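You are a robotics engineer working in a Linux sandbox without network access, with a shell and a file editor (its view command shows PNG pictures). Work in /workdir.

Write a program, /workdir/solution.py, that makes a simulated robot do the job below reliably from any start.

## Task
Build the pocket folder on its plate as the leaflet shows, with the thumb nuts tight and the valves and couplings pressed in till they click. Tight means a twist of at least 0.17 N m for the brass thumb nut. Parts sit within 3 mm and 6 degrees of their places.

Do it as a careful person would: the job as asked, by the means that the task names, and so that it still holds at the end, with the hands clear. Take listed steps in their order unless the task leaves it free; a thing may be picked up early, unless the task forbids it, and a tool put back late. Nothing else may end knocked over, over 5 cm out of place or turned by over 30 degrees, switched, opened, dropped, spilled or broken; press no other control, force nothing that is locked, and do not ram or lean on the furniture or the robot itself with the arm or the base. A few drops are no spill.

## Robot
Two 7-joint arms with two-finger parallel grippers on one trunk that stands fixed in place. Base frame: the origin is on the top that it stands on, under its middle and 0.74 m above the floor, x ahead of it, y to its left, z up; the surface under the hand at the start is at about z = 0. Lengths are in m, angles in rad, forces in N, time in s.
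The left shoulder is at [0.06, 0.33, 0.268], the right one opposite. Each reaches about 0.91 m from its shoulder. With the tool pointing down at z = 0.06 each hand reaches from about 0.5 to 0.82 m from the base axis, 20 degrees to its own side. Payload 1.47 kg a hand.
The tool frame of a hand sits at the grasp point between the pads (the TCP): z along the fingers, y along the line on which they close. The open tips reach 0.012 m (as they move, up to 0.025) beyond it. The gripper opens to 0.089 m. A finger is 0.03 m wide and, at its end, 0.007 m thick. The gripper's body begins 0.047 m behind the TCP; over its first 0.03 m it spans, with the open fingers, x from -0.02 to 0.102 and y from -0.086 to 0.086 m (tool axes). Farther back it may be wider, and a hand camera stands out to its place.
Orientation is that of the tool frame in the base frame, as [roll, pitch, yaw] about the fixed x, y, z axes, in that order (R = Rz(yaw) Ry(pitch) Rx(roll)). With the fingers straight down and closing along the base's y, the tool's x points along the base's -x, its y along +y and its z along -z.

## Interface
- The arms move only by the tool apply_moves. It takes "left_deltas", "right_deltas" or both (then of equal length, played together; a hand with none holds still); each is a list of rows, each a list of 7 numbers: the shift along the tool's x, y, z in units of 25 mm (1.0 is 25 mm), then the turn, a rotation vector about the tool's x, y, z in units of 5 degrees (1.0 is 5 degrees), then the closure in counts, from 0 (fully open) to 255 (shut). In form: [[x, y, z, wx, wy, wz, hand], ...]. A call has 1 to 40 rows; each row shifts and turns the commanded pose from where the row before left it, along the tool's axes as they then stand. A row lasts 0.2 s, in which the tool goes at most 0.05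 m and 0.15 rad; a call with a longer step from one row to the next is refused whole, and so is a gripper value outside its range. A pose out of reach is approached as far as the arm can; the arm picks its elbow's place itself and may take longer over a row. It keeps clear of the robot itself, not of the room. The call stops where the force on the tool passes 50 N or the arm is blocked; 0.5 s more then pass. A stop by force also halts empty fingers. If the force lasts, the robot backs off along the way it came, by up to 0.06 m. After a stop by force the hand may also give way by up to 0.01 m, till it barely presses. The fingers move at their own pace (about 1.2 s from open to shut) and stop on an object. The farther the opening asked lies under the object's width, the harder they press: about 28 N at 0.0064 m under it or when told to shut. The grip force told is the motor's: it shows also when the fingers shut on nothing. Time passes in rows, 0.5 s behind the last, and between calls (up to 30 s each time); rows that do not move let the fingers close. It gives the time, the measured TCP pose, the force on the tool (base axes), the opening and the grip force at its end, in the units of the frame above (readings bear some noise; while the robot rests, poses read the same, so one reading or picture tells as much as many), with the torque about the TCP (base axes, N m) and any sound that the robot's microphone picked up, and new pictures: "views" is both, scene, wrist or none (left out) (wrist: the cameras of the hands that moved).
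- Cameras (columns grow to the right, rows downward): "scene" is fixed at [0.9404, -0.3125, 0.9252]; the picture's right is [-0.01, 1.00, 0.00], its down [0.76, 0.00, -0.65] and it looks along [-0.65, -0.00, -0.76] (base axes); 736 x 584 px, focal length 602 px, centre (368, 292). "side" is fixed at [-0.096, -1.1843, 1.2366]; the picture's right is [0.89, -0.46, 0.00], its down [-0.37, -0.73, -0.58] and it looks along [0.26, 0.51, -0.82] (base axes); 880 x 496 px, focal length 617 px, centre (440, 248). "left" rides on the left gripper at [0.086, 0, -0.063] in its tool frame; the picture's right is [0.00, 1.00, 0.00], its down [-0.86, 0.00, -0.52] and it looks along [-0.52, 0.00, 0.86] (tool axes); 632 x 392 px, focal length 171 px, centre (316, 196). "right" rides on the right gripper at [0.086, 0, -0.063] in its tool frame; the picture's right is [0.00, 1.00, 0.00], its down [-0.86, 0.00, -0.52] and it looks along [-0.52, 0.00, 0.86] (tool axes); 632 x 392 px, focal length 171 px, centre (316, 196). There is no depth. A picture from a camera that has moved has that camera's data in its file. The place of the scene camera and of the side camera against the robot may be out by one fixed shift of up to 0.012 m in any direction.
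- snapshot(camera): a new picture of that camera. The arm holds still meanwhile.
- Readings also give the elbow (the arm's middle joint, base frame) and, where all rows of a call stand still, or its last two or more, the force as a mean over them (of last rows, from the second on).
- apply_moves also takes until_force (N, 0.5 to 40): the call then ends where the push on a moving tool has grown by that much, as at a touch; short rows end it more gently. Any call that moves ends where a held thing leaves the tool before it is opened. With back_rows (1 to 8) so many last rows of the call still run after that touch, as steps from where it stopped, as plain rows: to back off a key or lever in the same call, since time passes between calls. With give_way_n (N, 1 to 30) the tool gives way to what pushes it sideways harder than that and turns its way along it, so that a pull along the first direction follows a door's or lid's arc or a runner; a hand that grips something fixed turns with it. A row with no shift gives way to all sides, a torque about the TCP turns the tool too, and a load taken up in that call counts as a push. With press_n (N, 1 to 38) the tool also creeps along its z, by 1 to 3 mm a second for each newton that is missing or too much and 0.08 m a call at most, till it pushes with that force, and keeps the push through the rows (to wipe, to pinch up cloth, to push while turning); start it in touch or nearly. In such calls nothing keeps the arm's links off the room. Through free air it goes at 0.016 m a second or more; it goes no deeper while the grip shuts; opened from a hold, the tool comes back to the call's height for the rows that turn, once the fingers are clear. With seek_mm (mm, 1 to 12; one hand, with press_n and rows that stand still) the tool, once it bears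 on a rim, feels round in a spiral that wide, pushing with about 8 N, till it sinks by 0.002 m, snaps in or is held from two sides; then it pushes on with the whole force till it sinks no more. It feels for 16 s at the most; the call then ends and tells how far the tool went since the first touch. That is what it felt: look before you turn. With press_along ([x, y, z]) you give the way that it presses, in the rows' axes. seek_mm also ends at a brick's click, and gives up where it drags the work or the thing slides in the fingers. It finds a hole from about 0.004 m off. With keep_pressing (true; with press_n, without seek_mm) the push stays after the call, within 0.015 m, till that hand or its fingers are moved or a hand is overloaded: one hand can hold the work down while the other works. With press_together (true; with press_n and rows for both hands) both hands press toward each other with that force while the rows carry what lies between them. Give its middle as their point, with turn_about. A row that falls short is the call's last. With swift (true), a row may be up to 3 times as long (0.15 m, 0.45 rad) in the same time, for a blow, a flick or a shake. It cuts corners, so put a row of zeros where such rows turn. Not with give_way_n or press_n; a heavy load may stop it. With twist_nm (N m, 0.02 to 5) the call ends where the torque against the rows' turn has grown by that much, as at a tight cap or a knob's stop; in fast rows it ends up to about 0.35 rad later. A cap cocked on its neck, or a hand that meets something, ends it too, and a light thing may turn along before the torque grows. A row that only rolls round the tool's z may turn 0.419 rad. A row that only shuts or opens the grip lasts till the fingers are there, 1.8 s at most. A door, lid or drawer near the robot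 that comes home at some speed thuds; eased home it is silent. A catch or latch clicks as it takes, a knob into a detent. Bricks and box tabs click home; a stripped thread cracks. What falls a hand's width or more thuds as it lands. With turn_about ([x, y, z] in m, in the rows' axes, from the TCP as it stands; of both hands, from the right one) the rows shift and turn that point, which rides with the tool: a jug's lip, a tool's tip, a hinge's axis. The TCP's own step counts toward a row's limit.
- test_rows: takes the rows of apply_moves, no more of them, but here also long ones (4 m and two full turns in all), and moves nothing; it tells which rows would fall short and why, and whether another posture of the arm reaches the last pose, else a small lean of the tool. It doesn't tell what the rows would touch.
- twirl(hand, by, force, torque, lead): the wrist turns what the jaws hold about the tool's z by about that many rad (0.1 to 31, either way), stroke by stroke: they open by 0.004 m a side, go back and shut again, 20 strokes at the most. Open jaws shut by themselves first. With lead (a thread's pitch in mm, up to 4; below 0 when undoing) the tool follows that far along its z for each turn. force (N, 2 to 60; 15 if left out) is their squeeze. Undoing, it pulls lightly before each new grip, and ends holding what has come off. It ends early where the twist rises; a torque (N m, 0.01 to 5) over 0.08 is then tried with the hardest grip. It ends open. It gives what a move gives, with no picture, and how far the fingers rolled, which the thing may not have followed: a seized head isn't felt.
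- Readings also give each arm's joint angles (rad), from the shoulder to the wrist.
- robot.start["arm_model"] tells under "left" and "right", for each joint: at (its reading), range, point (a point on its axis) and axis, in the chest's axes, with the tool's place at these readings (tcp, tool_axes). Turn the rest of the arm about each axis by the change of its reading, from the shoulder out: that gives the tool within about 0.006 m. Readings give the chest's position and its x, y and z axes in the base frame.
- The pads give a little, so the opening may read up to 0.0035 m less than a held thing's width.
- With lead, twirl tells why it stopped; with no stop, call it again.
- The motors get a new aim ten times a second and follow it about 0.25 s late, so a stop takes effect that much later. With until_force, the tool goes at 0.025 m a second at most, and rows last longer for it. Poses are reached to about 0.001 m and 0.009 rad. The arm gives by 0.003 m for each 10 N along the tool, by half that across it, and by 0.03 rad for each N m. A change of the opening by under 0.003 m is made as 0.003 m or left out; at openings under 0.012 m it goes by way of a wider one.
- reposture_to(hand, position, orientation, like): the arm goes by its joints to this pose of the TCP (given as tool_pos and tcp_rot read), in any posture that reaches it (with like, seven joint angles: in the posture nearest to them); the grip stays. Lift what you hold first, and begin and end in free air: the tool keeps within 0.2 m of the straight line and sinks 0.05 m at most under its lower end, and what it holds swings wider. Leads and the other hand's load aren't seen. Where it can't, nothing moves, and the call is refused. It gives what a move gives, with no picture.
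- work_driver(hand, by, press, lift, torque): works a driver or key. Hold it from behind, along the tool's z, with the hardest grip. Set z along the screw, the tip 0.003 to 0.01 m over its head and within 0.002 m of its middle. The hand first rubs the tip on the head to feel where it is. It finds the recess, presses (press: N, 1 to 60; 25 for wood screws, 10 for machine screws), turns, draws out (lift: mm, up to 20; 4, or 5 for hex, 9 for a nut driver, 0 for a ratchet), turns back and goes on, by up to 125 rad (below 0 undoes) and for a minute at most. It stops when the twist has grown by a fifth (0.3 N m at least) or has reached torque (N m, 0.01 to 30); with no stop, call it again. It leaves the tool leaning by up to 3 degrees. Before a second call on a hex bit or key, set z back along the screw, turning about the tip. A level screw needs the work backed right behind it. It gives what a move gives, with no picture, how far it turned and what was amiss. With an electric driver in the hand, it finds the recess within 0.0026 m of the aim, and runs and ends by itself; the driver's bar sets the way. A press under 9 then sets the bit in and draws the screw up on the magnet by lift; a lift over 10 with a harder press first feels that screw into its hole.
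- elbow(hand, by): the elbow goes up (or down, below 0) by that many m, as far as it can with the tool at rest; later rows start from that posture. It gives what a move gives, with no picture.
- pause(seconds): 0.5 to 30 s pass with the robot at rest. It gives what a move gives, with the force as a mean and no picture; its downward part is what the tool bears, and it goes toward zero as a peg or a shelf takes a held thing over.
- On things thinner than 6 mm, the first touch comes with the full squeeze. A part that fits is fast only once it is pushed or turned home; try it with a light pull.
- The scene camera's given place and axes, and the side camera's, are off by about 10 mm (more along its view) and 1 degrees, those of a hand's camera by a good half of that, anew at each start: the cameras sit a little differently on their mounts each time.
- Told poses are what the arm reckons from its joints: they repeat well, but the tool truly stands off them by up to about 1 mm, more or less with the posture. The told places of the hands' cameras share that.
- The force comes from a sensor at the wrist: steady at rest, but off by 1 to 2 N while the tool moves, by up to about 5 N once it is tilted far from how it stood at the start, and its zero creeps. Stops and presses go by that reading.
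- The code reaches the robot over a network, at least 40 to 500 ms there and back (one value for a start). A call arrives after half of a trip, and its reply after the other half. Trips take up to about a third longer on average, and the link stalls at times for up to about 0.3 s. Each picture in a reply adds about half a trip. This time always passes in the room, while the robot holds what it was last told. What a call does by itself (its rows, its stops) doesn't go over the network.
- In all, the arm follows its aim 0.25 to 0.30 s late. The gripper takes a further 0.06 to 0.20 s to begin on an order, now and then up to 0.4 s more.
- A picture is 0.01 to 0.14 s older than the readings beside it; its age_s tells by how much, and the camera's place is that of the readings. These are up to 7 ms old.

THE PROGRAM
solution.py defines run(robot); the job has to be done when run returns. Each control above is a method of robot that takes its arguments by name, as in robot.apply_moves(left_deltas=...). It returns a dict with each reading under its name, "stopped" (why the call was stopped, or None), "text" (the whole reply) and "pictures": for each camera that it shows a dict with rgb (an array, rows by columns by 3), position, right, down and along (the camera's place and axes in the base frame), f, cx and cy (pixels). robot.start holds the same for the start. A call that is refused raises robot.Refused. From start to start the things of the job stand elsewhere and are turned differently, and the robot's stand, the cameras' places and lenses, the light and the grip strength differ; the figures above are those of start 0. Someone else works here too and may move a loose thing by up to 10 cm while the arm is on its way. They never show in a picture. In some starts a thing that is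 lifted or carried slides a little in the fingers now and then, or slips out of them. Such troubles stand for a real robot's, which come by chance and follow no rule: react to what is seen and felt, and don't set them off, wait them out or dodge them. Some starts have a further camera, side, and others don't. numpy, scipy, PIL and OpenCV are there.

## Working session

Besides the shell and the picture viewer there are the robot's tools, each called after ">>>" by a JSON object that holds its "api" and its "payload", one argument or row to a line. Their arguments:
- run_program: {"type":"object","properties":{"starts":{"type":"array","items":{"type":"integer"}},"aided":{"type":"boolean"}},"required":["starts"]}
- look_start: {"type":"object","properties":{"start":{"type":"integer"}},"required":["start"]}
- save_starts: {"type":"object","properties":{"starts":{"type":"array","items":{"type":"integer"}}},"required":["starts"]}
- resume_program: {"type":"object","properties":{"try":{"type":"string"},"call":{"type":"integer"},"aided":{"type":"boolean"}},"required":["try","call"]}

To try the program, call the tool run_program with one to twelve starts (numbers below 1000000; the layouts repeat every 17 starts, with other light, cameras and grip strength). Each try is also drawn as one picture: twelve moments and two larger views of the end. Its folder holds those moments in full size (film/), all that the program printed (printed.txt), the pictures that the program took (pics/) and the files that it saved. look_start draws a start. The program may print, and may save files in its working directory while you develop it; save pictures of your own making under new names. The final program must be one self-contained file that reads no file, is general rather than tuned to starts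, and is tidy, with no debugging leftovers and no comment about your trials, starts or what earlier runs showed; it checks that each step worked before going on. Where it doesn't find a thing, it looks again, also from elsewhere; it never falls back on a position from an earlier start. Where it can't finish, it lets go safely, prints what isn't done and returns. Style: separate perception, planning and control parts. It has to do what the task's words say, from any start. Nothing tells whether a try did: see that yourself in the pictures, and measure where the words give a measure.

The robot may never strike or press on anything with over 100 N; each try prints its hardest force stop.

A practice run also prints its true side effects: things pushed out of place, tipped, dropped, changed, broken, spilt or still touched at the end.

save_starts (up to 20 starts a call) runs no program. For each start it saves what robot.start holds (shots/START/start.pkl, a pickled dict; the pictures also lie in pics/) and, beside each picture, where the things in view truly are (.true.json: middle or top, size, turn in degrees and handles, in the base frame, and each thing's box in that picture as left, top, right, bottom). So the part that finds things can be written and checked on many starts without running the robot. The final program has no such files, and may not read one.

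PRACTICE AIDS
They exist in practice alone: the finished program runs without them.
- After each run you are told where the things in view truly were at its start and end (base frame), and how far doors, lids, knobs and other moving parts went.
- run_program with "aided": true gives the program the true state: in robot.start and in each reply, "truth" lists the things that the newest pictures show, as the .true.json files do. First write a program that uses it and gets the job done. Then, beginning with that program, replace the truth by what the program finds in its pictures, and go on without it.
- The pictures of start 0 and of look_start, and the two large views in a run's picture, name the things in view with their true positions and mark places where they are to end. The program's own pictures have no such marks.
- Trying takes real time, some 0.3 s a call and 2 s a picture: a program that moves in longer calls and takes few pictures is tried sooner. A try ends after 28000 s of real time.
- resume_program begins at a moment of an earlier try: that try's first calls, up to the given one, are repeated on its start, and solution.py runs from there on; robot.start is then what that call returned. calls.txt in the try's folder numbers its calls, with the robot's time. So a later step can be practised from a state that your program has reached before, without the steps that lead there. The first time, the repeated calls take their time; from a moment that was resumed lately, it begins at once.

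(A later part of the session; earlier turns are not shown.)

```bash
cd /workdir && ls -la . src dev && wc -l src/*.py && cat src/a_geometry.py
```

```text
.:
total 44
drwxr-xr-x 10 agent agent 4096 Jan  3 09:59 .
drwxr-xr-x 22 root  root  4096 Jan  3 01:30 ..
drwxr-xr-x  7 agent agent 4096 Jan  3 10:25 bak
drwxr-xr-x  2 agent agent 4096 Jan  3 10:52 data
drwxr-xr-x  3 agent agent 4096 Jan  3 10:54 dev
drwxr-xr-x  2 agent agent 4096 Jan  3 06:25 pics
drwxr-xr-x 84 agent agent 4096 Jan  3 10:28 runs
drwxr-xr-x 19 agent agent 4096 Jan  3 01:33 shots
-rw-r--r--  1 agent agent  106 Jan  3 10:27 solution.py
drwxr-xr-x  2 agent agent 4096 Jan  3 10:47 src
drwxr-xr-x  3 agent agent 4096 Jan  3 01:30 start0

dev:
total 276
drwxr-xr-x  3 agent agent 4096 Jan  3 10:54 .
drwxr-xr-x 10 agent agent 4096 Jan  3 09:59 ..
drwxr-xr-x  2 agent agent 4096 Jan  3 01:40 __pycache__
-rw-r--r--  1 agent agent 4929 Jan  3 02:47 ba_parts.py
-rw-r--r--  1 agent agent 3429 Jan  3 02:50 ba_parts2.py
-rw-r--r--  1 agent agent 1643 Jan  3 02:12 ba_pins.py
-rw-r--r--  1 agent agent 4111 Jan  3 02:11 ba_plate.pkl
-rw-r--r--  1 agent agent 1990 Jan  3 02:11 ba_plate.py
-rw-r--r--  1 agent agent 4111 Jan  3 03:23 ba_plate14.pkl
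-rw-r--r--  1 agent agent 1913 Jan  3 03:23 ba_plate14.py
-rw-r--r--  1 agent agent 2440 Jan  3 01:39 base.py
-rw-r--r--  1 agent agent 3317 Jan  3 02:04 carve.py
-rw-r--r--  1 agent agent 3413 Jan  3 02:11 core.py
-rw-r--r--  1 agent agent 1234 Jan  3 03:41 crops.py
-rw-r--r--  1 agent agent 1842 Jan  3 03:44 data.py
-rw-r--r--  1 agent agent 3476 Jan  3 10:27 drops.py
-rw-r--r--  1 agent agent  418 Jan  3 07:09 ed.py
-rw-r--r--  1 agent agent 2630 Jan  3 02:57 ex.py
-rw-r--r--  1 agent agent 7002 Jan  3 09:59 hooks.py
-rwxr-xr-x  1 agent agent  468 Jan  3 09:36 lg.sh
-rw-r--r--  1 agent agent  437 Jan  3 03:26 lib.py
-rw-r--r--  1 agent agent  960 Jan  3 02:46 look.py
-rw-r--r--  1 agent agent 1110 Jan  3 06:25 m1.py
-rw-r--r--  1 agent agent 1084 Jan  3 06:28 m2.py
-rw-r--r--  1 agent agent  340 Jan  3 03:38 mont.py
-rw-r--r--  1 agent agent 2141 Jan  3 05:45 p1.py
-rw-r--r--  1 agent agent 1165 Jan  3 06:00 p2.py
-rw-r--r--  1 agent agent 2333 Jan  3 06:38 p3.py
-rw-r--r--  1 agent agent 3362 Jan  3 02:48 poses_left.pkl
-rw-r--r--  1 agent agent 4010 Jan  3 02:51 poses_right.pkl
-rw-r--r--  1 agent agent 1028 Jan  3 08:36 rl.py
-rw-r--r--  1 agent agent  474 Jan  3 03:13 show.py
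-rw-r--r--  1 agent agent 1348 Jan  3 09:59 spies.py
-rw-r--r--  1 agent agent  814 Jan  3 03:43 t1.py
-rw-r--r--  1 agent agent 1759 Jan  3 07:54 t10.py
-rw-r--r--  1 agent agent  232 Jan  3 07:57 t11.py
-rw-r--r--  1 agent agent  269 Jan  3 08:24 t12.py
-rw-r--r--  1 agent agent 1585 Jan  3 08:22 t13.py
-rw-r--r--  1 agent agent  526 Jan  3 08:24 t14.py
-rw-r--r--  1 agent agent 1618 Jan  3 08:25 t15.py
-rw-r--r--  1 agent agent  788 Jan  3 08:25 t16.py
-rw-r--r--  1 agent agent 1212 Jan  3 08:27 t17.py
-rw-r--r--  1 agent agent  515 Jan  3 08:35 t18.py
-rw-r--r--  1 agent agent  725 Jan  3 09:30 t19.py
-rw-r--r--  1 agent agent  833 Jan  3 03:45 t2.py
-rw-r--r--  1 agent agent  270 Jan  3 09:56 t20.py
-rw-r--r--  1 agent agent  400 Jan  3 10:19 t21.py
-rw-r--r--  1 agent agent 1088 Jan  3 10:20 t22.py
-rw-r--r--  1 agent agent  610 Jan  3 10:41 t23.py
-rw-r--r--  1 agent agent 1107 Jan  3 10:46 t24.py
-rw-r--r--  1 agent agent  595 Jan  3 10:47 t25.py
-rw-r--r--  1 agent agent  640 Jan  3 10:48 t26.py
-rw-r--r--  1 agent agent  620 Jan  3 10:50 t27.py
-rw-r--r--  1 agent agent 1254 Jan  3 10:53 t28.py
-rw-r--r--  1 agent agent 1040 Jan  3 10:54 t29.py
-rw-r--r--  1 agent agent 1572 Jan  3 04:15 t3.py
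-rw-r--r--  1 agent agent 1570 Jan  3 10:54 t30.py
-rw-r--r--  1 agent agent  784 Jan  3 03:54 t4.py
-rw-r--r--  1 agent agent 2104 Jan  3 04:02 t5.py
-rw-r--r--  1 agent agent  755 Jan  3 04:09 t6.py
-rw-r--r--  1 agent agent  849 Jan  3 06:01 t7.py
-rw-r--r--  1 agent agent  760 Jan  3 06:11 t8.py
-rw-r--r--  1 agent agent 1056 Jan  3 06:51 t9.py
-rw-r--r--  1 agent agent 1605 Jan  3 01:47 v.py
-rw-r--r--  1 agent agent  557 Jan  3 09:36 x1.py

src:
total 152
drwxr-xr-x  2 agent agent  4096 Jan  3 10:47 .
drwxr-xr-x 10 agent agent  4096 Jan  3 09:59 ..
-rw-r--r--  1 agent agent 10341 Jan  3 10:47 a_geometry.py
-rw-r--r--  1 agent agent 14985 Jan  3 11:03 b_models.py
-rw-r--r--  1 agent agent 16198 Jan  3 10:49 c1_views.py
-rw-r--r--  1 agent agent  9328 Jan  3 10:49 c2_things.py
-rw-r--r--  1 agent agent  7236 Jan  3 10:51 c2b_strays.py
-rw-r--r--  1 agent agent  6646 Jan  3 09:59 c3_scene.py
-rw-r--r--  1 agent agent  5651 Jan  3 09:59 d1_robot.py
-rw-r--r--  1 agent agent  8178 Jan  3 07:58 d2_paths.py
-rw-r--r--  1 agent agent 15072 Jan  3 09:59 d3_transfers.py
-rw-r--r--  1 agent agent  7928 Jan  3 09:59 e1_hand.py
-rw-r--r--  1 agent agent  9690 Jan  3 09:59 e2_rig.py
-rw-r--r--  1 agent agent 13171 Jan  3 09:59 f_fitter.py
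-rw-r--r--  1 agent agent  1506 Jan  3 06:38 g_job.py
   269 src/a_geometry.py
   350 src/b_models.py
   321 src/c1_views.py
   182 src/c2_things.py
   138 src/c2b_strays.py
   145 src/c3_scene.py
   112 src/d1_robot.py
   166 src/d2_paths.py
   285 src/d3_transfers.py
   193 src/e1_hand.py
   196 src/e2_rig.py
   286 src/f_fitter.py
    44 src/g_job.py
  2687 total
"""Builds the pocket folder on its plate, step by step as the leaflet shows.

The file has six parts: geometry, models of the things, perception, planning,
control and the job itself.  Poses are 4 x 4 matrices, lengths are in metres.
"""

import functools
import itertools
from collections import namedtuple

import cv2
import numpy as np
from scipy import ndimage
from scipy.sparse.csgraph import dijkstra
from scipy.spatial import Delaunay
from scipy.spatial.transform import Rotation

MM = 0.001
DEG = np.pi / 180
X, Y, Z = np.eye(3)


# =============================================================================
# Geometry
# =============================================================================

def frame(rotation=np.eye(3), position=(0, 0, 0)):
    pose = np.eye(4)
    pose[:3, :3] = rotation
    pose[:3, 3] = position
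    return pose


def shift(vector):
    return frame(position=vector)


def turn(axis, angle):
    return frame(Rotation.from_rotvec(np.asarray(axis, float) * angle).as_matrix())


def planar(x, y, yaw, z=0.0):
    return shift((x, y, z)) @ turn(Z, yaw)


def twist(six):
    """The pose of a small shift (first three numbers) and turn (last three)."""
    return frame(Rotation.from_rotvec(six[3:]).as_matrix(), six[:3])


def turn_onto(a, b):
    """The shortest turn that brings one direction onto another."""
    axis = np.cross(a, b)
    return turn(unit(axis) if length(axis) > 1e-9 else Y, angle_between(a, b))


def untwist(pose):
    return np.r_[pose[:3, 3], Rotation.from_matrix(pose[:3, :3]).as_rotvec()]


def inverse(pose):
    return frame(pose[:3, :3].T, -pose[:3, :3].T @ pose[:3, 3])


def carry(pose, points):
    return np.asarray(points) @ pose[:3, :3].T + pose[:3, 3]


def raised(pose, height):
    return shift((0, 0, height)) @ pose


def place_of(pose):
    return pose[:3, 3]


def heading(vector):
    return np.arctan2(vector[1], vector[0])


def wrap(angle):
    return (angle + np.pi) % (2 * np.pi) - np.pi


def length(vectors):
    return np.linalg.norm(vectors, axis=-1)


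def unit(vectors):
    vectors = np.asarray(vectors, float)
    return vectors / np.maximum(length(vectors), 1e-12)[..., None]


def lean_of(pose):
    """The angle between a pose's z axis and the vertical."""
    return angle_between(pose[:3, 2], Z)


def angle_between(a, b):
    return np.arccos(np.clip(np.dot(a, b), -1, 1))


def rectangle(x0, x1, y0, y1):
    return np.array([(x0, y0), (x1, y0), (x1, y1), (x0, y1)], float)


def circle(radius, centre=(0, 0), corners=20):
    angles = np.arange(corners) * 2 * np.pi / corners
    return np.c_[np.cos(angles), np.sin(angles)] * radius + centre


def rounded(x0, x1, y0, y1, radius):
    centres = rectangle(x0 + radius, x1 - radius, y0 + radius, y1 - radius)
    arcs = np.roll(circle(radius, corners=8), 4, 0)
    return np.array([centre + arcs[(2 * i + k) % 8] for i, centre in enumerate(centres)
                     for k in range(3)])


def mirrored(half):
    """Closes the y > 0 half of an outline, given counter-clockwise."""
    return np.array(list(half) + [(x, -y) for x, y in reversed(half) if y], float)


class Boxes:
    """Boxes given by their poses and half sizes."""

    def __init__(self, poses, halves):
        self.poses, self.halves = poses, halves

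    def __getitem__(self, index):
        return Boxes(self.poses[index], self.halves[index])

    @staticmethod
    def joined(groups):
        return Boxes(np.concatenate([np.zeros((0, 4, 4))] + [group.poses for group in groups]),
                     np.concatenate([np.zeros((0, 3))] + [group.halves for group in groups]))

    def at(self, poses):
        """These boxes carried by a pose, or by each of a stack of poses in turn."""
        moved = (np.reshape(poses, (-1, 1, 4, 4)) @ self.poses).reshape(-1, 4, 4)
        return Boxes(moved, np.resize(self.halves, (len(moved), 3)))

    def floors(self):
        return self.poses[:, 2, 3] - (np.abs(self.poses[:, 2, :3]) * self.halves).sum(1)

    def distances(self, points):
        """From each box (rows) to each point (columns)."""
        local = (points - self.poses[:, None, :3, 3]) @ self.poses[:, :3, :3]
        return length(np.maximum(np.abs(local) - self.halves[:, None], 0))

    def gaps(self, others, limit):
        """For each box the gap to the nearest of the others, below 0 where they cut."""
        gaps = np.full(len(self.poses), limit)
        centres, radii = self.poses[:, :3, 3], length(self.halves)
        middle = centres.mean(0)
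        others = others[others.distances(middle)[:, 0]
                        < (length(centres - middle) + radii).max() + limit]
        j, i = np.nonzero(others.distances(centres) < radii + limit)
        back = self.poses[i, :3, :3]
        theirs = others.poses[j, :3, :3].transpose(0, 2, 1) @ back
        offset = (others.poses[j, None, :3, 3] - centres[i, None]) @ back
        crossed = np.cross(np.eye(3)[:, None], theirs[:, None]).reshape(-1, 9, 3)
        crossed[length(crossed) < 1e-6] = X
        axes = np.concatenate([np.zeros_like(theirs) + np.eye(3), theirs, unit(crossed)], 1)
        apart = (np.abs((axes * offset).sum(2)) - (np.abs(axes) * self.halves[i, None]).sum(2)
                 - (np.abs(axes @ theirs.transpose(0, 2, 1)) * others.halves[j, None]).sum(2))
        np.minimum.at(gaps, i, apart.max(1))
        return gaps


class Shape:
    """A thing's form: convex solids, and points on the edges a camera can see.

    The building methods take millimetres.  A weight tells how well an edge
    shows in pictures; edges of weight 0 only hide what lies behind them.
    """

    def __init__(self, spacing=1.5):
        self.spacing = spacing
        self._solids, self._boxes, self._rows = [], [], []

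    def _edge(self, a, b, face_a, face_b, sharp, weight, painted=False):
        if weight:
            count = max(1, round(length(b - a) / self.spacing + 0.013))
            for share in (np.arange(count) + 0.5) / count:
                self._rows.append(np.r_[(a + share * (b - a)) * MM, unit(b - a),
                                        face_a, face_b, sharp, weight, painted])

    def loft(self, lower, upper, z0, z1, weight=1.0, rims=(1, 1), at=np.eye(4)):
        """A solid between two counter-clockwise outlines; rims weigh their creases."""
        low = carry(at, np.c_[lower, np.full(len(lower), z0)])
        high = carry(at, np.c_[upper, np.full(len(upper), z1)])
        up = at[:3, 2]
        sides = unit(np.cross(np.roll(low, -1, 0) - low, high - low))
        for i, side in enumerate(sides):
            j = (i + 1) % len(sides)
            sharp = side @ sides[j] < 0.7
            self._edge(low[j], high[j], side, sides[j], 0.3 * sharp, weight)
            if rims[0] is not None:
                self._edge(low[i], low[j], side, -up, rims[0], weight)
            if rims[1] is not None:
                self._edge(high[i], high[j], side, up, rims[1], weight)
        normals = np.vstack([sides, -up, up])
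        through = np.vstack([low, low[0], high[0]]) * MM
        self._solids.append((normals, (normals * through).sum(1), np.vstack([low, high]) * MM))
        both = np.vstack([lower, upper])
        least, most = np.r_[both.min(0), z0], np.r_[both.max(0), z1]
        self._boxes.append((frame(at[:3, :3], carry(at, (least + most) / 2) * MM),
                            (most - least) / 2 * MM))
        return self

    def block(self, x0, x1, y0, y1, z0, z1, **options):
        """A box that shows no edges."""
        return self.prism(rectangle(x0, x1, min(y0, y1), max(y0, y1)), z0, z1, weight=0, **options)

    def prism(self, outline, z0, z1, **options):
        return self.loft(outline, outline, z0, z1, **options)

    def lathe(self, profile, centre=(0, 0), corners=20, **options):
        """A solid of revolution from (radius, z) pairs with z rising."""
        for (r0, z0), (r1, z1) in zip(profile, profile[1:]):
            if z1 > z0:
                self.loft(circle(r0, centre, corners), circle(r1, centre, corners),
                          z0, z1, **options)
        return self

    def mark(self, outline, z, weight=1.0, painted=False, at=np.eye(4)):
        """The rim of a hole, the border of a patch or a painted line on a top face."""
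        points = carry(at, np.c_[outline, np.full(len(outline), z)])
        for a, b in zip(points, np.roll(points, -1, 0)):
            self._edge(a, b, at[:3, 2], at[:3, 2], 1, weight, painted)
        return self

    def done(self):
        rows = np.array(self._rows).reshape(-1, 15)
        self.points, self.tangents = rows[:, :3], rows[:, 3:6]
        self._face_a, self._face_b = rows[:, 6:9], rows[:, 9:12]
        self._sharp, self._weight = rows[:, 12], rows[:, 13]
        self.painted = rows[:, 14] > 0
        self.hulls = [solid[2] for solid in self._solids]
        self.corners = np.vstack(self.hulls)
        self.boxes = Boxes(*map(np.array, zip(*self._boxes)))
        self.middle = (self.corners.min(0) + self.corners.max(0)) / 2
        self.radius = length(self.corners - self.middle).max()
        return self

    def hides(self, eye, points, grown=-0.15 * MM):
        """Which points this shape hides from the eye, both in its own frame."""
        hidden = np.zeros(len(points), bool)
        rays = eye - points
        offsets = self.boxes.poses[:, None, :3, 3] - points
        shares = np.clip((offsets * rays).sum(2) / (rays ** 2).sum(1), 0, 1)
        close = length(offsets - shares[..., None] * rays) < length(self.boxes.halves)[:, None] + grown
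        for i in np.flatnonzero(close.any(1)):
            normals, levels, _ = self._solids[i]
            slope = rays[close[i]] @ normals.T
            slope[np.abs(slope) < 1e-12] = 1e-12
            cut = (levels + grown - points[close[i]] @ normals.T) / slope
            enter = np.where(slope < 0, cut, 0).max(1, initial=0)
            leave = np.where(slope > 0, cut, 1).min(1, initial=1)
            hidden[close[i]] |= enter < leave
        return hidden

    def facing(self, eyes):
        """The weight of each edge point (columns) as it faces each eye (rows)."""
        rays = np.reshape(eyes, (-1, 1, 3)) - self.points
        front_a = (rays * self._face_a).sum(2) > 0
        front_b = (rays * self._face_b).sum(2) > 0
        return self._weight * np.where(front_a != front_b, 1, self._sharp * front_a)
```

```bash
cd /workdir && cat src/b_models.py
```

```text
# =============================================================================
# Models
# =============================================================================

FULL_OPENING = 88.8 * MM
PAD_HALF = 15 * MM
FINGER_BOXES, VISIBLE_BOXES = 4, 8


def pointing(yaw, tilt=0.0):
    """The tool with its camera toward the yaw; with no tilt the fingers point straight down."""
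    return turn(Z, yaw) @ turn(X, np.pi) @ turn(Y, tilt)


def tip_reach(opening):
    """How far the fingertips reach beyond the TCP; they swing on 55 mm links."""
    return np.sqrt(55 ** 2 - (opening / MM / 2 - 8.95) ** 2) * MM - 30 * MM


@functools.lru_cache(maxsize=None)
def _gripper(opening_mm):
    half, tip = opening_mm / 2, tip_reach(opening_mm * MM) / MM
    shape = Shape()
    for side in (1, -1):
        shape.block(-15, 15, side * half, side * (half + 7), tip - 12, tip)
        shape.block(-15, 15, side * half, side * (half + 14), tip - 40, tip - 12)
    for side in (1, -1):
        shape.block(-18, 18, side * (half + 4), side * (half + 30), -47, tip - 34)
    wide = max(54, half + 45)
    shape.block(-28, 28, -wide, wide, -80, -45)
    shape.block(-41, 41, -52, 52, -175, -80)
    shape.block(-66, -35, -20, 20, -119, -71)
    shape.block(35, 100, -12, 12, -168, -88)
    shape.block(-18, 18, -18, 18, -18, 18, at=shift((93, 0, -75)) @ turn(Y, -31 * DEG))
    return shape.done()


def gripper(opening):
    """The gripper in its tool frame: the finger boxes come first, the camera comes last."""
    return _gripper(round(opening / MM * 2) / 2)


# The plate's frame has x toward the leaflet and its origin on the table.
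PLATE_TOP = 14
POCKET = mirrored([(88, 66), (-20, 60), (-50, 0)])
KNOB_X = 28.3
BAR_OFFSET, CYLINDER_SPAN = 21, 66


def _fold_frames():
    """For each folded edge of the pocket a frame at its middle, with y pointing outward."""
    frames = []
    for a, b in zip(POCKET, POCKET[1:]):
        frames.append(planar(*(a + b) / 2 * MM, heading(a - b), PLATE_TOP * MM))
    return frames


TEMPLATE_SEAT = planar(KNOB_X * MM, 0, 0, PLATE_TOP * MM)
BAR_SEATS = [fold @ shift((0, BAR_OFFSET * MM, 0)) for fold in _fold_frames()]
CYLINDER_SEATS = [seat @ planar(0, CYLINDER_SPAN * MM, -90 * DEG) for seat in BAR_SEATS]
BAR_HOLES = (32, 20, 20, 32)
MANIFOLD_SEAT = planar(124 * MM, 0, -90 * DEG, PLATE_TOP * MM)
NUT_SEAT = shift((0, 0, 30 * MM))
VALVE_SEAT = shift((33 * MM, 0, 30 * MM))
RED_SEAT, GREEN_SEAT = shift((-20 * MM, 0, 22 * MM)), shift((20 * MM, 0, 22 * MM))


UNDERSIDE = turn(X, np.pi)


def _plate():
    shape = Shape(4).prism(rectangle(-149, 149, -184, 184), 0, PLATE_TOP, rims=(0, 0))
    shape.mark(mirrored([(88.2, 66.25), (-20.2, 60.2), (-50.35, 0)]), PLATE_TOP, 2, painted=True)
    pins = [((64, y), 3, 9) for y in (36, -36)] + [((124, 48), 3, 15), ((124, -48), 4.5, 15)]
    for seat, hole in zip(BAR_SEATS, BAR_HOLES):
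        pins += [(carry(seat, (x * MM, 0, 0))[:2] / MM, 3, 9) for x in (hole, -hole)]
    pins += [(place_of(seat)[:2] / MM, 3, 41) for seat in CYLINDER_SEATS]
    for centre, radius, height in pins:
        shape.prism(circle(radius, centre, 8), PLATE_TOP, PLATE_TOP + height, weight=0)
    return shape.done()


def _template():
    shape = Shape(3).prism(POCKET - (KNOB_X, 0), 0, 2, rims=(0, 0))
    shape.lathe([(7, 2), (7, 10)], rims=(0, 0), weight=0.5)
    shape.lathe([(11, 10), (11, 23), (9.5, 24.5)], rims=(0, 0))
    for y in (36, -36):
        shape.mark(circle(3.6, (64 - KNOB_X, y), 12), 2, 0.5)
    return shape.done()


def _bar(half, hole):
    outline = np.array([(4 - half, -17), (half - 4, -17), (half, -8), (half, 11), (-half, 11),
                        (-half, -8)])
    shape = Shape().prism(outline, 0, 3, rims=(0, 0))
    shape.prism(rectangle(-11, 11, -11, 11), 3, 15, rims=(None, 0.3))
    shape.lathe([(2.9, 15), (2.9, 25.5), (2, 27)], corners=12, rims=(0, 0), weight=0.5)
    for x in (hole, -hole):
        shape.mark(circle(3.6, (x, 0), 16), 3, 0.6).mark(circle(3.6, (x, 0), 16), 0, at=UNDERSIDE)
    return shape.done()


def _cylinder():
    shape = Shape().prism(rounded(-12.8, 42.9, -15, 15, 2), 0, 30, rims=(0, 0.2))
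    shape.lathe([(2.5, 43), (2.5, 58)], corners=12, rims=(None, None), weight=0.4,
                at=shift((0, 0, 19.5)) @ turn(Y, 90 * DEG))
    shape.lathe([(8, 16.5), (8, 23.3)], (CYLINDER_SPAN, 0), rims=(0, 0.5), weight=0.6)
    shape.mark(circle(3.6, (CYLINDER_SPAN, 0), 16), 23.3, 0.6)
    shape.mark(circle(3.6, (CYLINDER_SPAN, 0), 16), -16.5, 0.6, at=UNDERSIDE)
    for hole in (circle(3.6, corners=16), circle(3.25, (33, 0), 16)):
        shape.mark(hole, 30).mark(hole, 0, at=UNDERSIDE)
    for side in (1, -1):
        shape.mark(rectangle(-2.5, 32.5, 7 * side, 22 * side), 15, 0.6, at=turn(X, side * 90 * DEG))
    return shape.mark(circle(5.75, (33, 0)), 30).done()


def _nut():
    shape = Shape(2).lathe([(7, 0), (7, 4)], rims=(0.5, 0.5))
    shape.lathe([(12.5, 4), (12.5, 14)], corners=32, rims=(0, 0.5))
    hole = circle(2.8, corners=16)
    return shape.mark(hole, 14).mark(hole, 0, at=UNDERSIDE).done()


def _valve():
    shape = Shape().lathe([(1.5, -11), (2.4, -9.5)], corners=12, rims=(0, None), weight=0.3)
    shape.lathe([(2.4, -9.5), (2.4, 0)], corners=12, rims=(None, None))
    shape.lathe([(7, 0), (7, 15.7)], rims=(0.5, 0.5))
    return shape.lathe([(5.4, 15.7), (5.4, 24)], rims=(None, 0.3), weight=0.7).done()


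def _coupling():
    shape = Shape(1.2).lathe([(8.7, 0), (8.7, 19.8)], corners=24, rims=(0.3, 0.3))
    profile = [(3, -12.2), (3.85, -11.2), (3.85, 0), (4.8, 19.8), (4.8, 25.2), (3.9, 26.3), (4.8, 28),
               (4, 32.4)]
    for i, rims in ((0, (0, None)), (1, (None, None)), (3, (None, 0.5)), (4, (None, 0.5)),
                    (5, (None, None)), (6, (None, 0))):
        shape.lathe(profile[i:i + 2], corners=16, rims=rims)
    return shape.done()


def _manifold():
    shape = Shape(2).prism(rounded(-62, 62, -15, 15, 3), 0, 22, rims=(0, 1), weight=0.6)
    for x, radius in ((-20, 4.4), (20, 4.4), (-48, 3.5), (48, 5)):
        hole = circle(radius, (x, 0), 16)
        shape.mark(hole, 22).mark(hole, 0, at=UNDERSIDE)
    return shape.mark(circle(12.45, (-20, 0), 32), 22).mark(circle(12.45, (20, 0), 32), 22).done()


def _rack():
    shape = Shape(3).prism(rounded(-76, 76, -39, 39, 3), 0, 16, rims=(0, 0.3))
    for x in (-54.8, -18.3, 18.3, 54.8):
        shape.mark(circle(4.1, (x, 19.8), 12), 16)
    for x in (-25.4, 25.4):
        shape.mark(circle(5.1, (x, -18.8), 12), 16)
    return shape.done()


def _leaflet():
    """The leaflet on its stand: x points away from the plate, the origin is at its foot."""
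    page = shift((0, 0, -2)) @ turn(Z, -90 * DEG) @ turn(X, 60 * DEG)
    shape = Shape(8).prism(rectangle(-209, 209, 10, 308), -3, 0, at=page, weight=0.4, rims=(None, 0))
    for picture in ([(-174.5, 261.5), (-105, 244.5), (-125, 205.5), (-195, 223)],
                    [(-131.2, 95.7), (-40.3, 73.8), (-66, 22.2), (-159.7, 44.7)],
                    rectangle(59, 142, 22, 89)):
        shape.mark(np.array(picture), 0, at=page)
    shape.block(5, 200, -205, 205, 0, 6).block(85, 200, -150, 150, 0, 135)
    return shape.done()


def _foot():
    """The flange on which an arm stands, with its plugs."""
    shape = Shape().block(-92, -40, -28, 28, 15, 56)
    for angle in range(0, 180, 30):
        shape.block(-63, 63, -17, 17, 0, 11, at=turn(Z, angle * DEG))
    return shape.done()


def _mast_foot():
    """The foot of the mast between the arms, with its motor and bracket."""
    shape = Shape().block(-32, 32, -32, 32, 40, 88).block(-110, 71, -24, 24, 88, 108)
    for angle in range(0, 180, 30):
        shape.block(-47, 47, -12.5, 12.5, 0, 40, at=turn(Z, angle * DEG))
    return shape.done()


def _surroundings():
    """Where furniture may stand round the table, in the frame of the plate at its middle."""
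    shape = Shape().block(520, 1500, -1500, 1500, -500, 1500)
    for side in (1, -1):
        shape.block(420, 1500, side * 560, side * 1500, -500, 1500)
        shape.block(-900, 1500, side * 780, side * 1500, -500, 220)
    return shape.done()


PLATE, LEAFLET, FOOT, MAST_FOOT = _plate(), _leaflet(), _foot(), _mast_foot()
SURROUNDINGS = _surroundings()


# Where the pads take a thing that lies as usual, in mm: the point between them, the axis along
# which they close, the width there, how far the hold reaches to either side, and how deep below
# the point the tips should go and may go.
Site = namedtuple("Site", "point axis width reach depth deepest cost", defaults=[0])

# Where the pads can take a thing however it lies, in mm: the axis along which they close, the
# width there, and two corners of the patch midway between the two faces that they meet.
Handle = namedtuple("Handle", "axis width low high")


class Kind:
    """What the things of one kind share.

    tones: the colours that give it away; they show at the core points (mm).
    entry: how far above its seat it first meets a pin or a hole (mm).
    down: its direction that points down as it usually lies on the table.
    ends: other such directions, on which it can be stood on the way to being turned over.
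    chance: the evidence that clutter may give for it.
    """

    def __init__(self, name, count, shape, tones, core, sites=(), handles=(), entry=0, down=-Z,
                 ends=(), is_round=False, chance=0.5):
        self.name, self.count, self.shape, self.tones = name, count, shape, tones
        self.core, self.sites, self.handles = np.array(core) * MM, sites, handles
        self.entry, self.down, self.ends = entry * MM, down, ends
        self.is_round, self.chance = is_round, chance
        self.anchor = self.core.mean(0)
        self.faces = [-Z, X, Z] if is_round else [-Z, X, Z, -X, Y, -Y]
        self.likely_faces = [face for face in self.faces if np.ptp(shape.corners @ face) < 32 * MM]

    def resting(self, down):
        """The pose in which it touches the table with a direction down and its anchor at the origin."""
        pose = turn_onto(down, -Z)
        x, y, _ = carry(pose, self.anchor)
        return shift((-x, -y, -carry(pose, self.shape.corners)[:, 2].min())) @ pose

    def slants(self):
        """The directions that may point down when it leans on something."""
        if self.is_round:
            return [turn(Y, -angle)[:3, :3] @ -Z for angle in np.arange(0, 181, 22.5) * DEG]
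        steps = itertools.product((0, 0.45, -0.45, 1, -1), repeat=3)
        return [unit(step) for step in steps if np.abs(step).max() == 1 and np.abs(step).min() < 1
                and np.abs(step).sum() < 2.1]


def _row(start, end):
    return np.linspace(start, end, 6)


def _ring(radius, x, z):
    return np.c_[circle(radius, (x, 0), 6), np.full(6, z)]


def _all_round(height, *sizes):
    return [Site((0, 0, height), (x, y, 0), *sizes) for x, y in circle(1, corners=12)[:6]]


def _diameters(width, bottom, top):
    return [Handle((x, y, 0), width, (0, 0, bottom), (0, 0, top)) for x, y in circle(1, corners=12)[:6]]


def _bar_kind(name, half, hole):
    sites = [Site((0, 0, 10), Y, 22, 11, 5, 5.3), Site((0, 0, 10), X, 22, 11, 5, 5.3, 0.3)]
    handles = [Handle(X, 22, (0, -11, 3), (0, 11, 15)), Handle(Y, 22, (-11, 0, 3), (11, 0, 15)),
               Handle(Y, 28, (4 - half, -3, 0), (half - 4, -3, 3))]
    return Kind(name, 2, _bar(half, hole), ["dark"], _row((6 - half, -7, 5), (half - 6, -7, 5)),
                sites, handles, entry=9)


class PlugKind(Kind):
    """A part that lies on its side and is pushed into its hole stem first.

    On the shoulder of its body stands a narrower neck.  Sizes are given in mm.
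    """

    def __init__(self, name, count, shape, tone, radius, shoulder, neck):
        least, most = shape.corners[:, 2].min() / MM, shape.corners[:, 2].max() / MM
        sites = [Site((0, 0, shoulder / 2), Y, 2 * radius, shoulder / 2, radius - 1.5, radius - 1.5),
                 Site((0, 0, (least + most) / 2), Z, most - least, 2, 5, 5, 3)]
        core = _row((-0.57 * radius, 0, 0.25 * shoulder), (-0.57 * radius, 0, 0.75 * shoulder))
        super().__init__(name, count, shape, [tone], core, sites, _diameters(2 * radius, 0, shoulder),
                         -least, X, is_round=True, chance=0.3)
        self.shoulder, self.neck = shoulder * MM, neck * MM


RACK = Kind("rack", 1, _rack(), ["wood"], _row((-60, 0, 16), (60, 0, 16)))
TEMPLATE = Kind("template", 1, _template(), ["dark"], _ring(5, 0, 19),
                _all_round(17, 22, 2, 8, 12), _diameters(22, 10, 23), entry=9)
LONG_BAR, SHORT_BAR = _bar_kind("long bar", 48, 32), _bar_kind("short bar", 28, 20)
CYLINDER = Kind("cylinder", 4, _cylinder(), ["blue"], _row((-7, 0, 22), (37, 0, 22)),
                [Site((17, 0, 20), Y, 30, 22, 9, 15)],
                [Handle(Y, 30, (-11, 0, 0), (41, 0, 30)), Handle(Z, 30, (-12, -14, 15), (42, 14, 15))],
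                entry=41, ends=[-X])
NUT = Kind("thumb nut", 4, _nut(), ["brass", "light"], _ring(8, 0, 12),
           _all_round(9, 23.5, 2, 5.5, 7), _diameters(23.5, 4, 14) + [Handle(Z, 14, (-5, -5, 7), (5, 5, 7))],
           entry=11, ends=[X], is_round=True)
VALVE = PlugKind("valve", 4, _valve(), "light", 7, 15.7, 10.8)
MANIFOLD = Kind("manifold", 1, _manifold(), ["red"], _ring(8.5, -20, 22),
                [Site((0, 0, 13), Y, 30, 25, 7, 9)],
                [Handle(Y, 30, (-59, 0, 0), (59, 0, 22)), Handle(Z, 22, (-61, -14, 11), (61, 14, 11))],
                entry=15, ends=[X, -X])
RED_COUPLING, GREEN_COUPLING = (PlugKind(f"{tone} coupling", 1, _coupling(), tone, 8.7, 19.8, 9.4)
                                for tone in ("red", "green"))
PLUGS = [VALVE, RED_COUPLING, GREEN_COUPLING]
KINDS = [RACK, TEMPLATE, LONG_BAR, SHORT_BAR, CYLINDER, NUT, MANIFOLD] + PLUGS


class Body:
    """A shape at a pose."""

    def __init__(self, shape, pose):
        self.shape, self.pose = shape, pose

    @property
    def middle(self):
        return carry(self.pose, self.shape.middle)

    @property
    def boxes(self):
        return self.shape.boxes.at(self.pose)

    @property
    def floor(self):
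        return carry(self.pose, self.shape.corners)[:, 2].min()

    def hides(self, eye, points, grown=0.0):
        back = inverse(self.pose)
        return self.shape.hides(carry(back, eye), carry(back, points), grown)


class Thing(Body):
    """A part, with the evidence and pixel size of its best view and the support of all views."""

    def __init__(self, kind, pose, evidence=0.0, pixel=np.inf, support=0.0):
        super().__init__(kind.shape, pose)
        self.kind, self.evidence, self.pixel, self.support = kind, evidence, pixel, support
        self.inspected, self.doubted = pixel < 0.75 * MM, False

    @property
    def down(self):
        return -self.pose[2, :3]

    @property
    def lean(self):
        """How far it is turned out of the way in which it usually lies."""
        return angle_between(self.down, self.kind.down)

    @property
    def lies_as_usual(self):
        return self.lean < 3 * DEG and self.floor < 3 * MM
```

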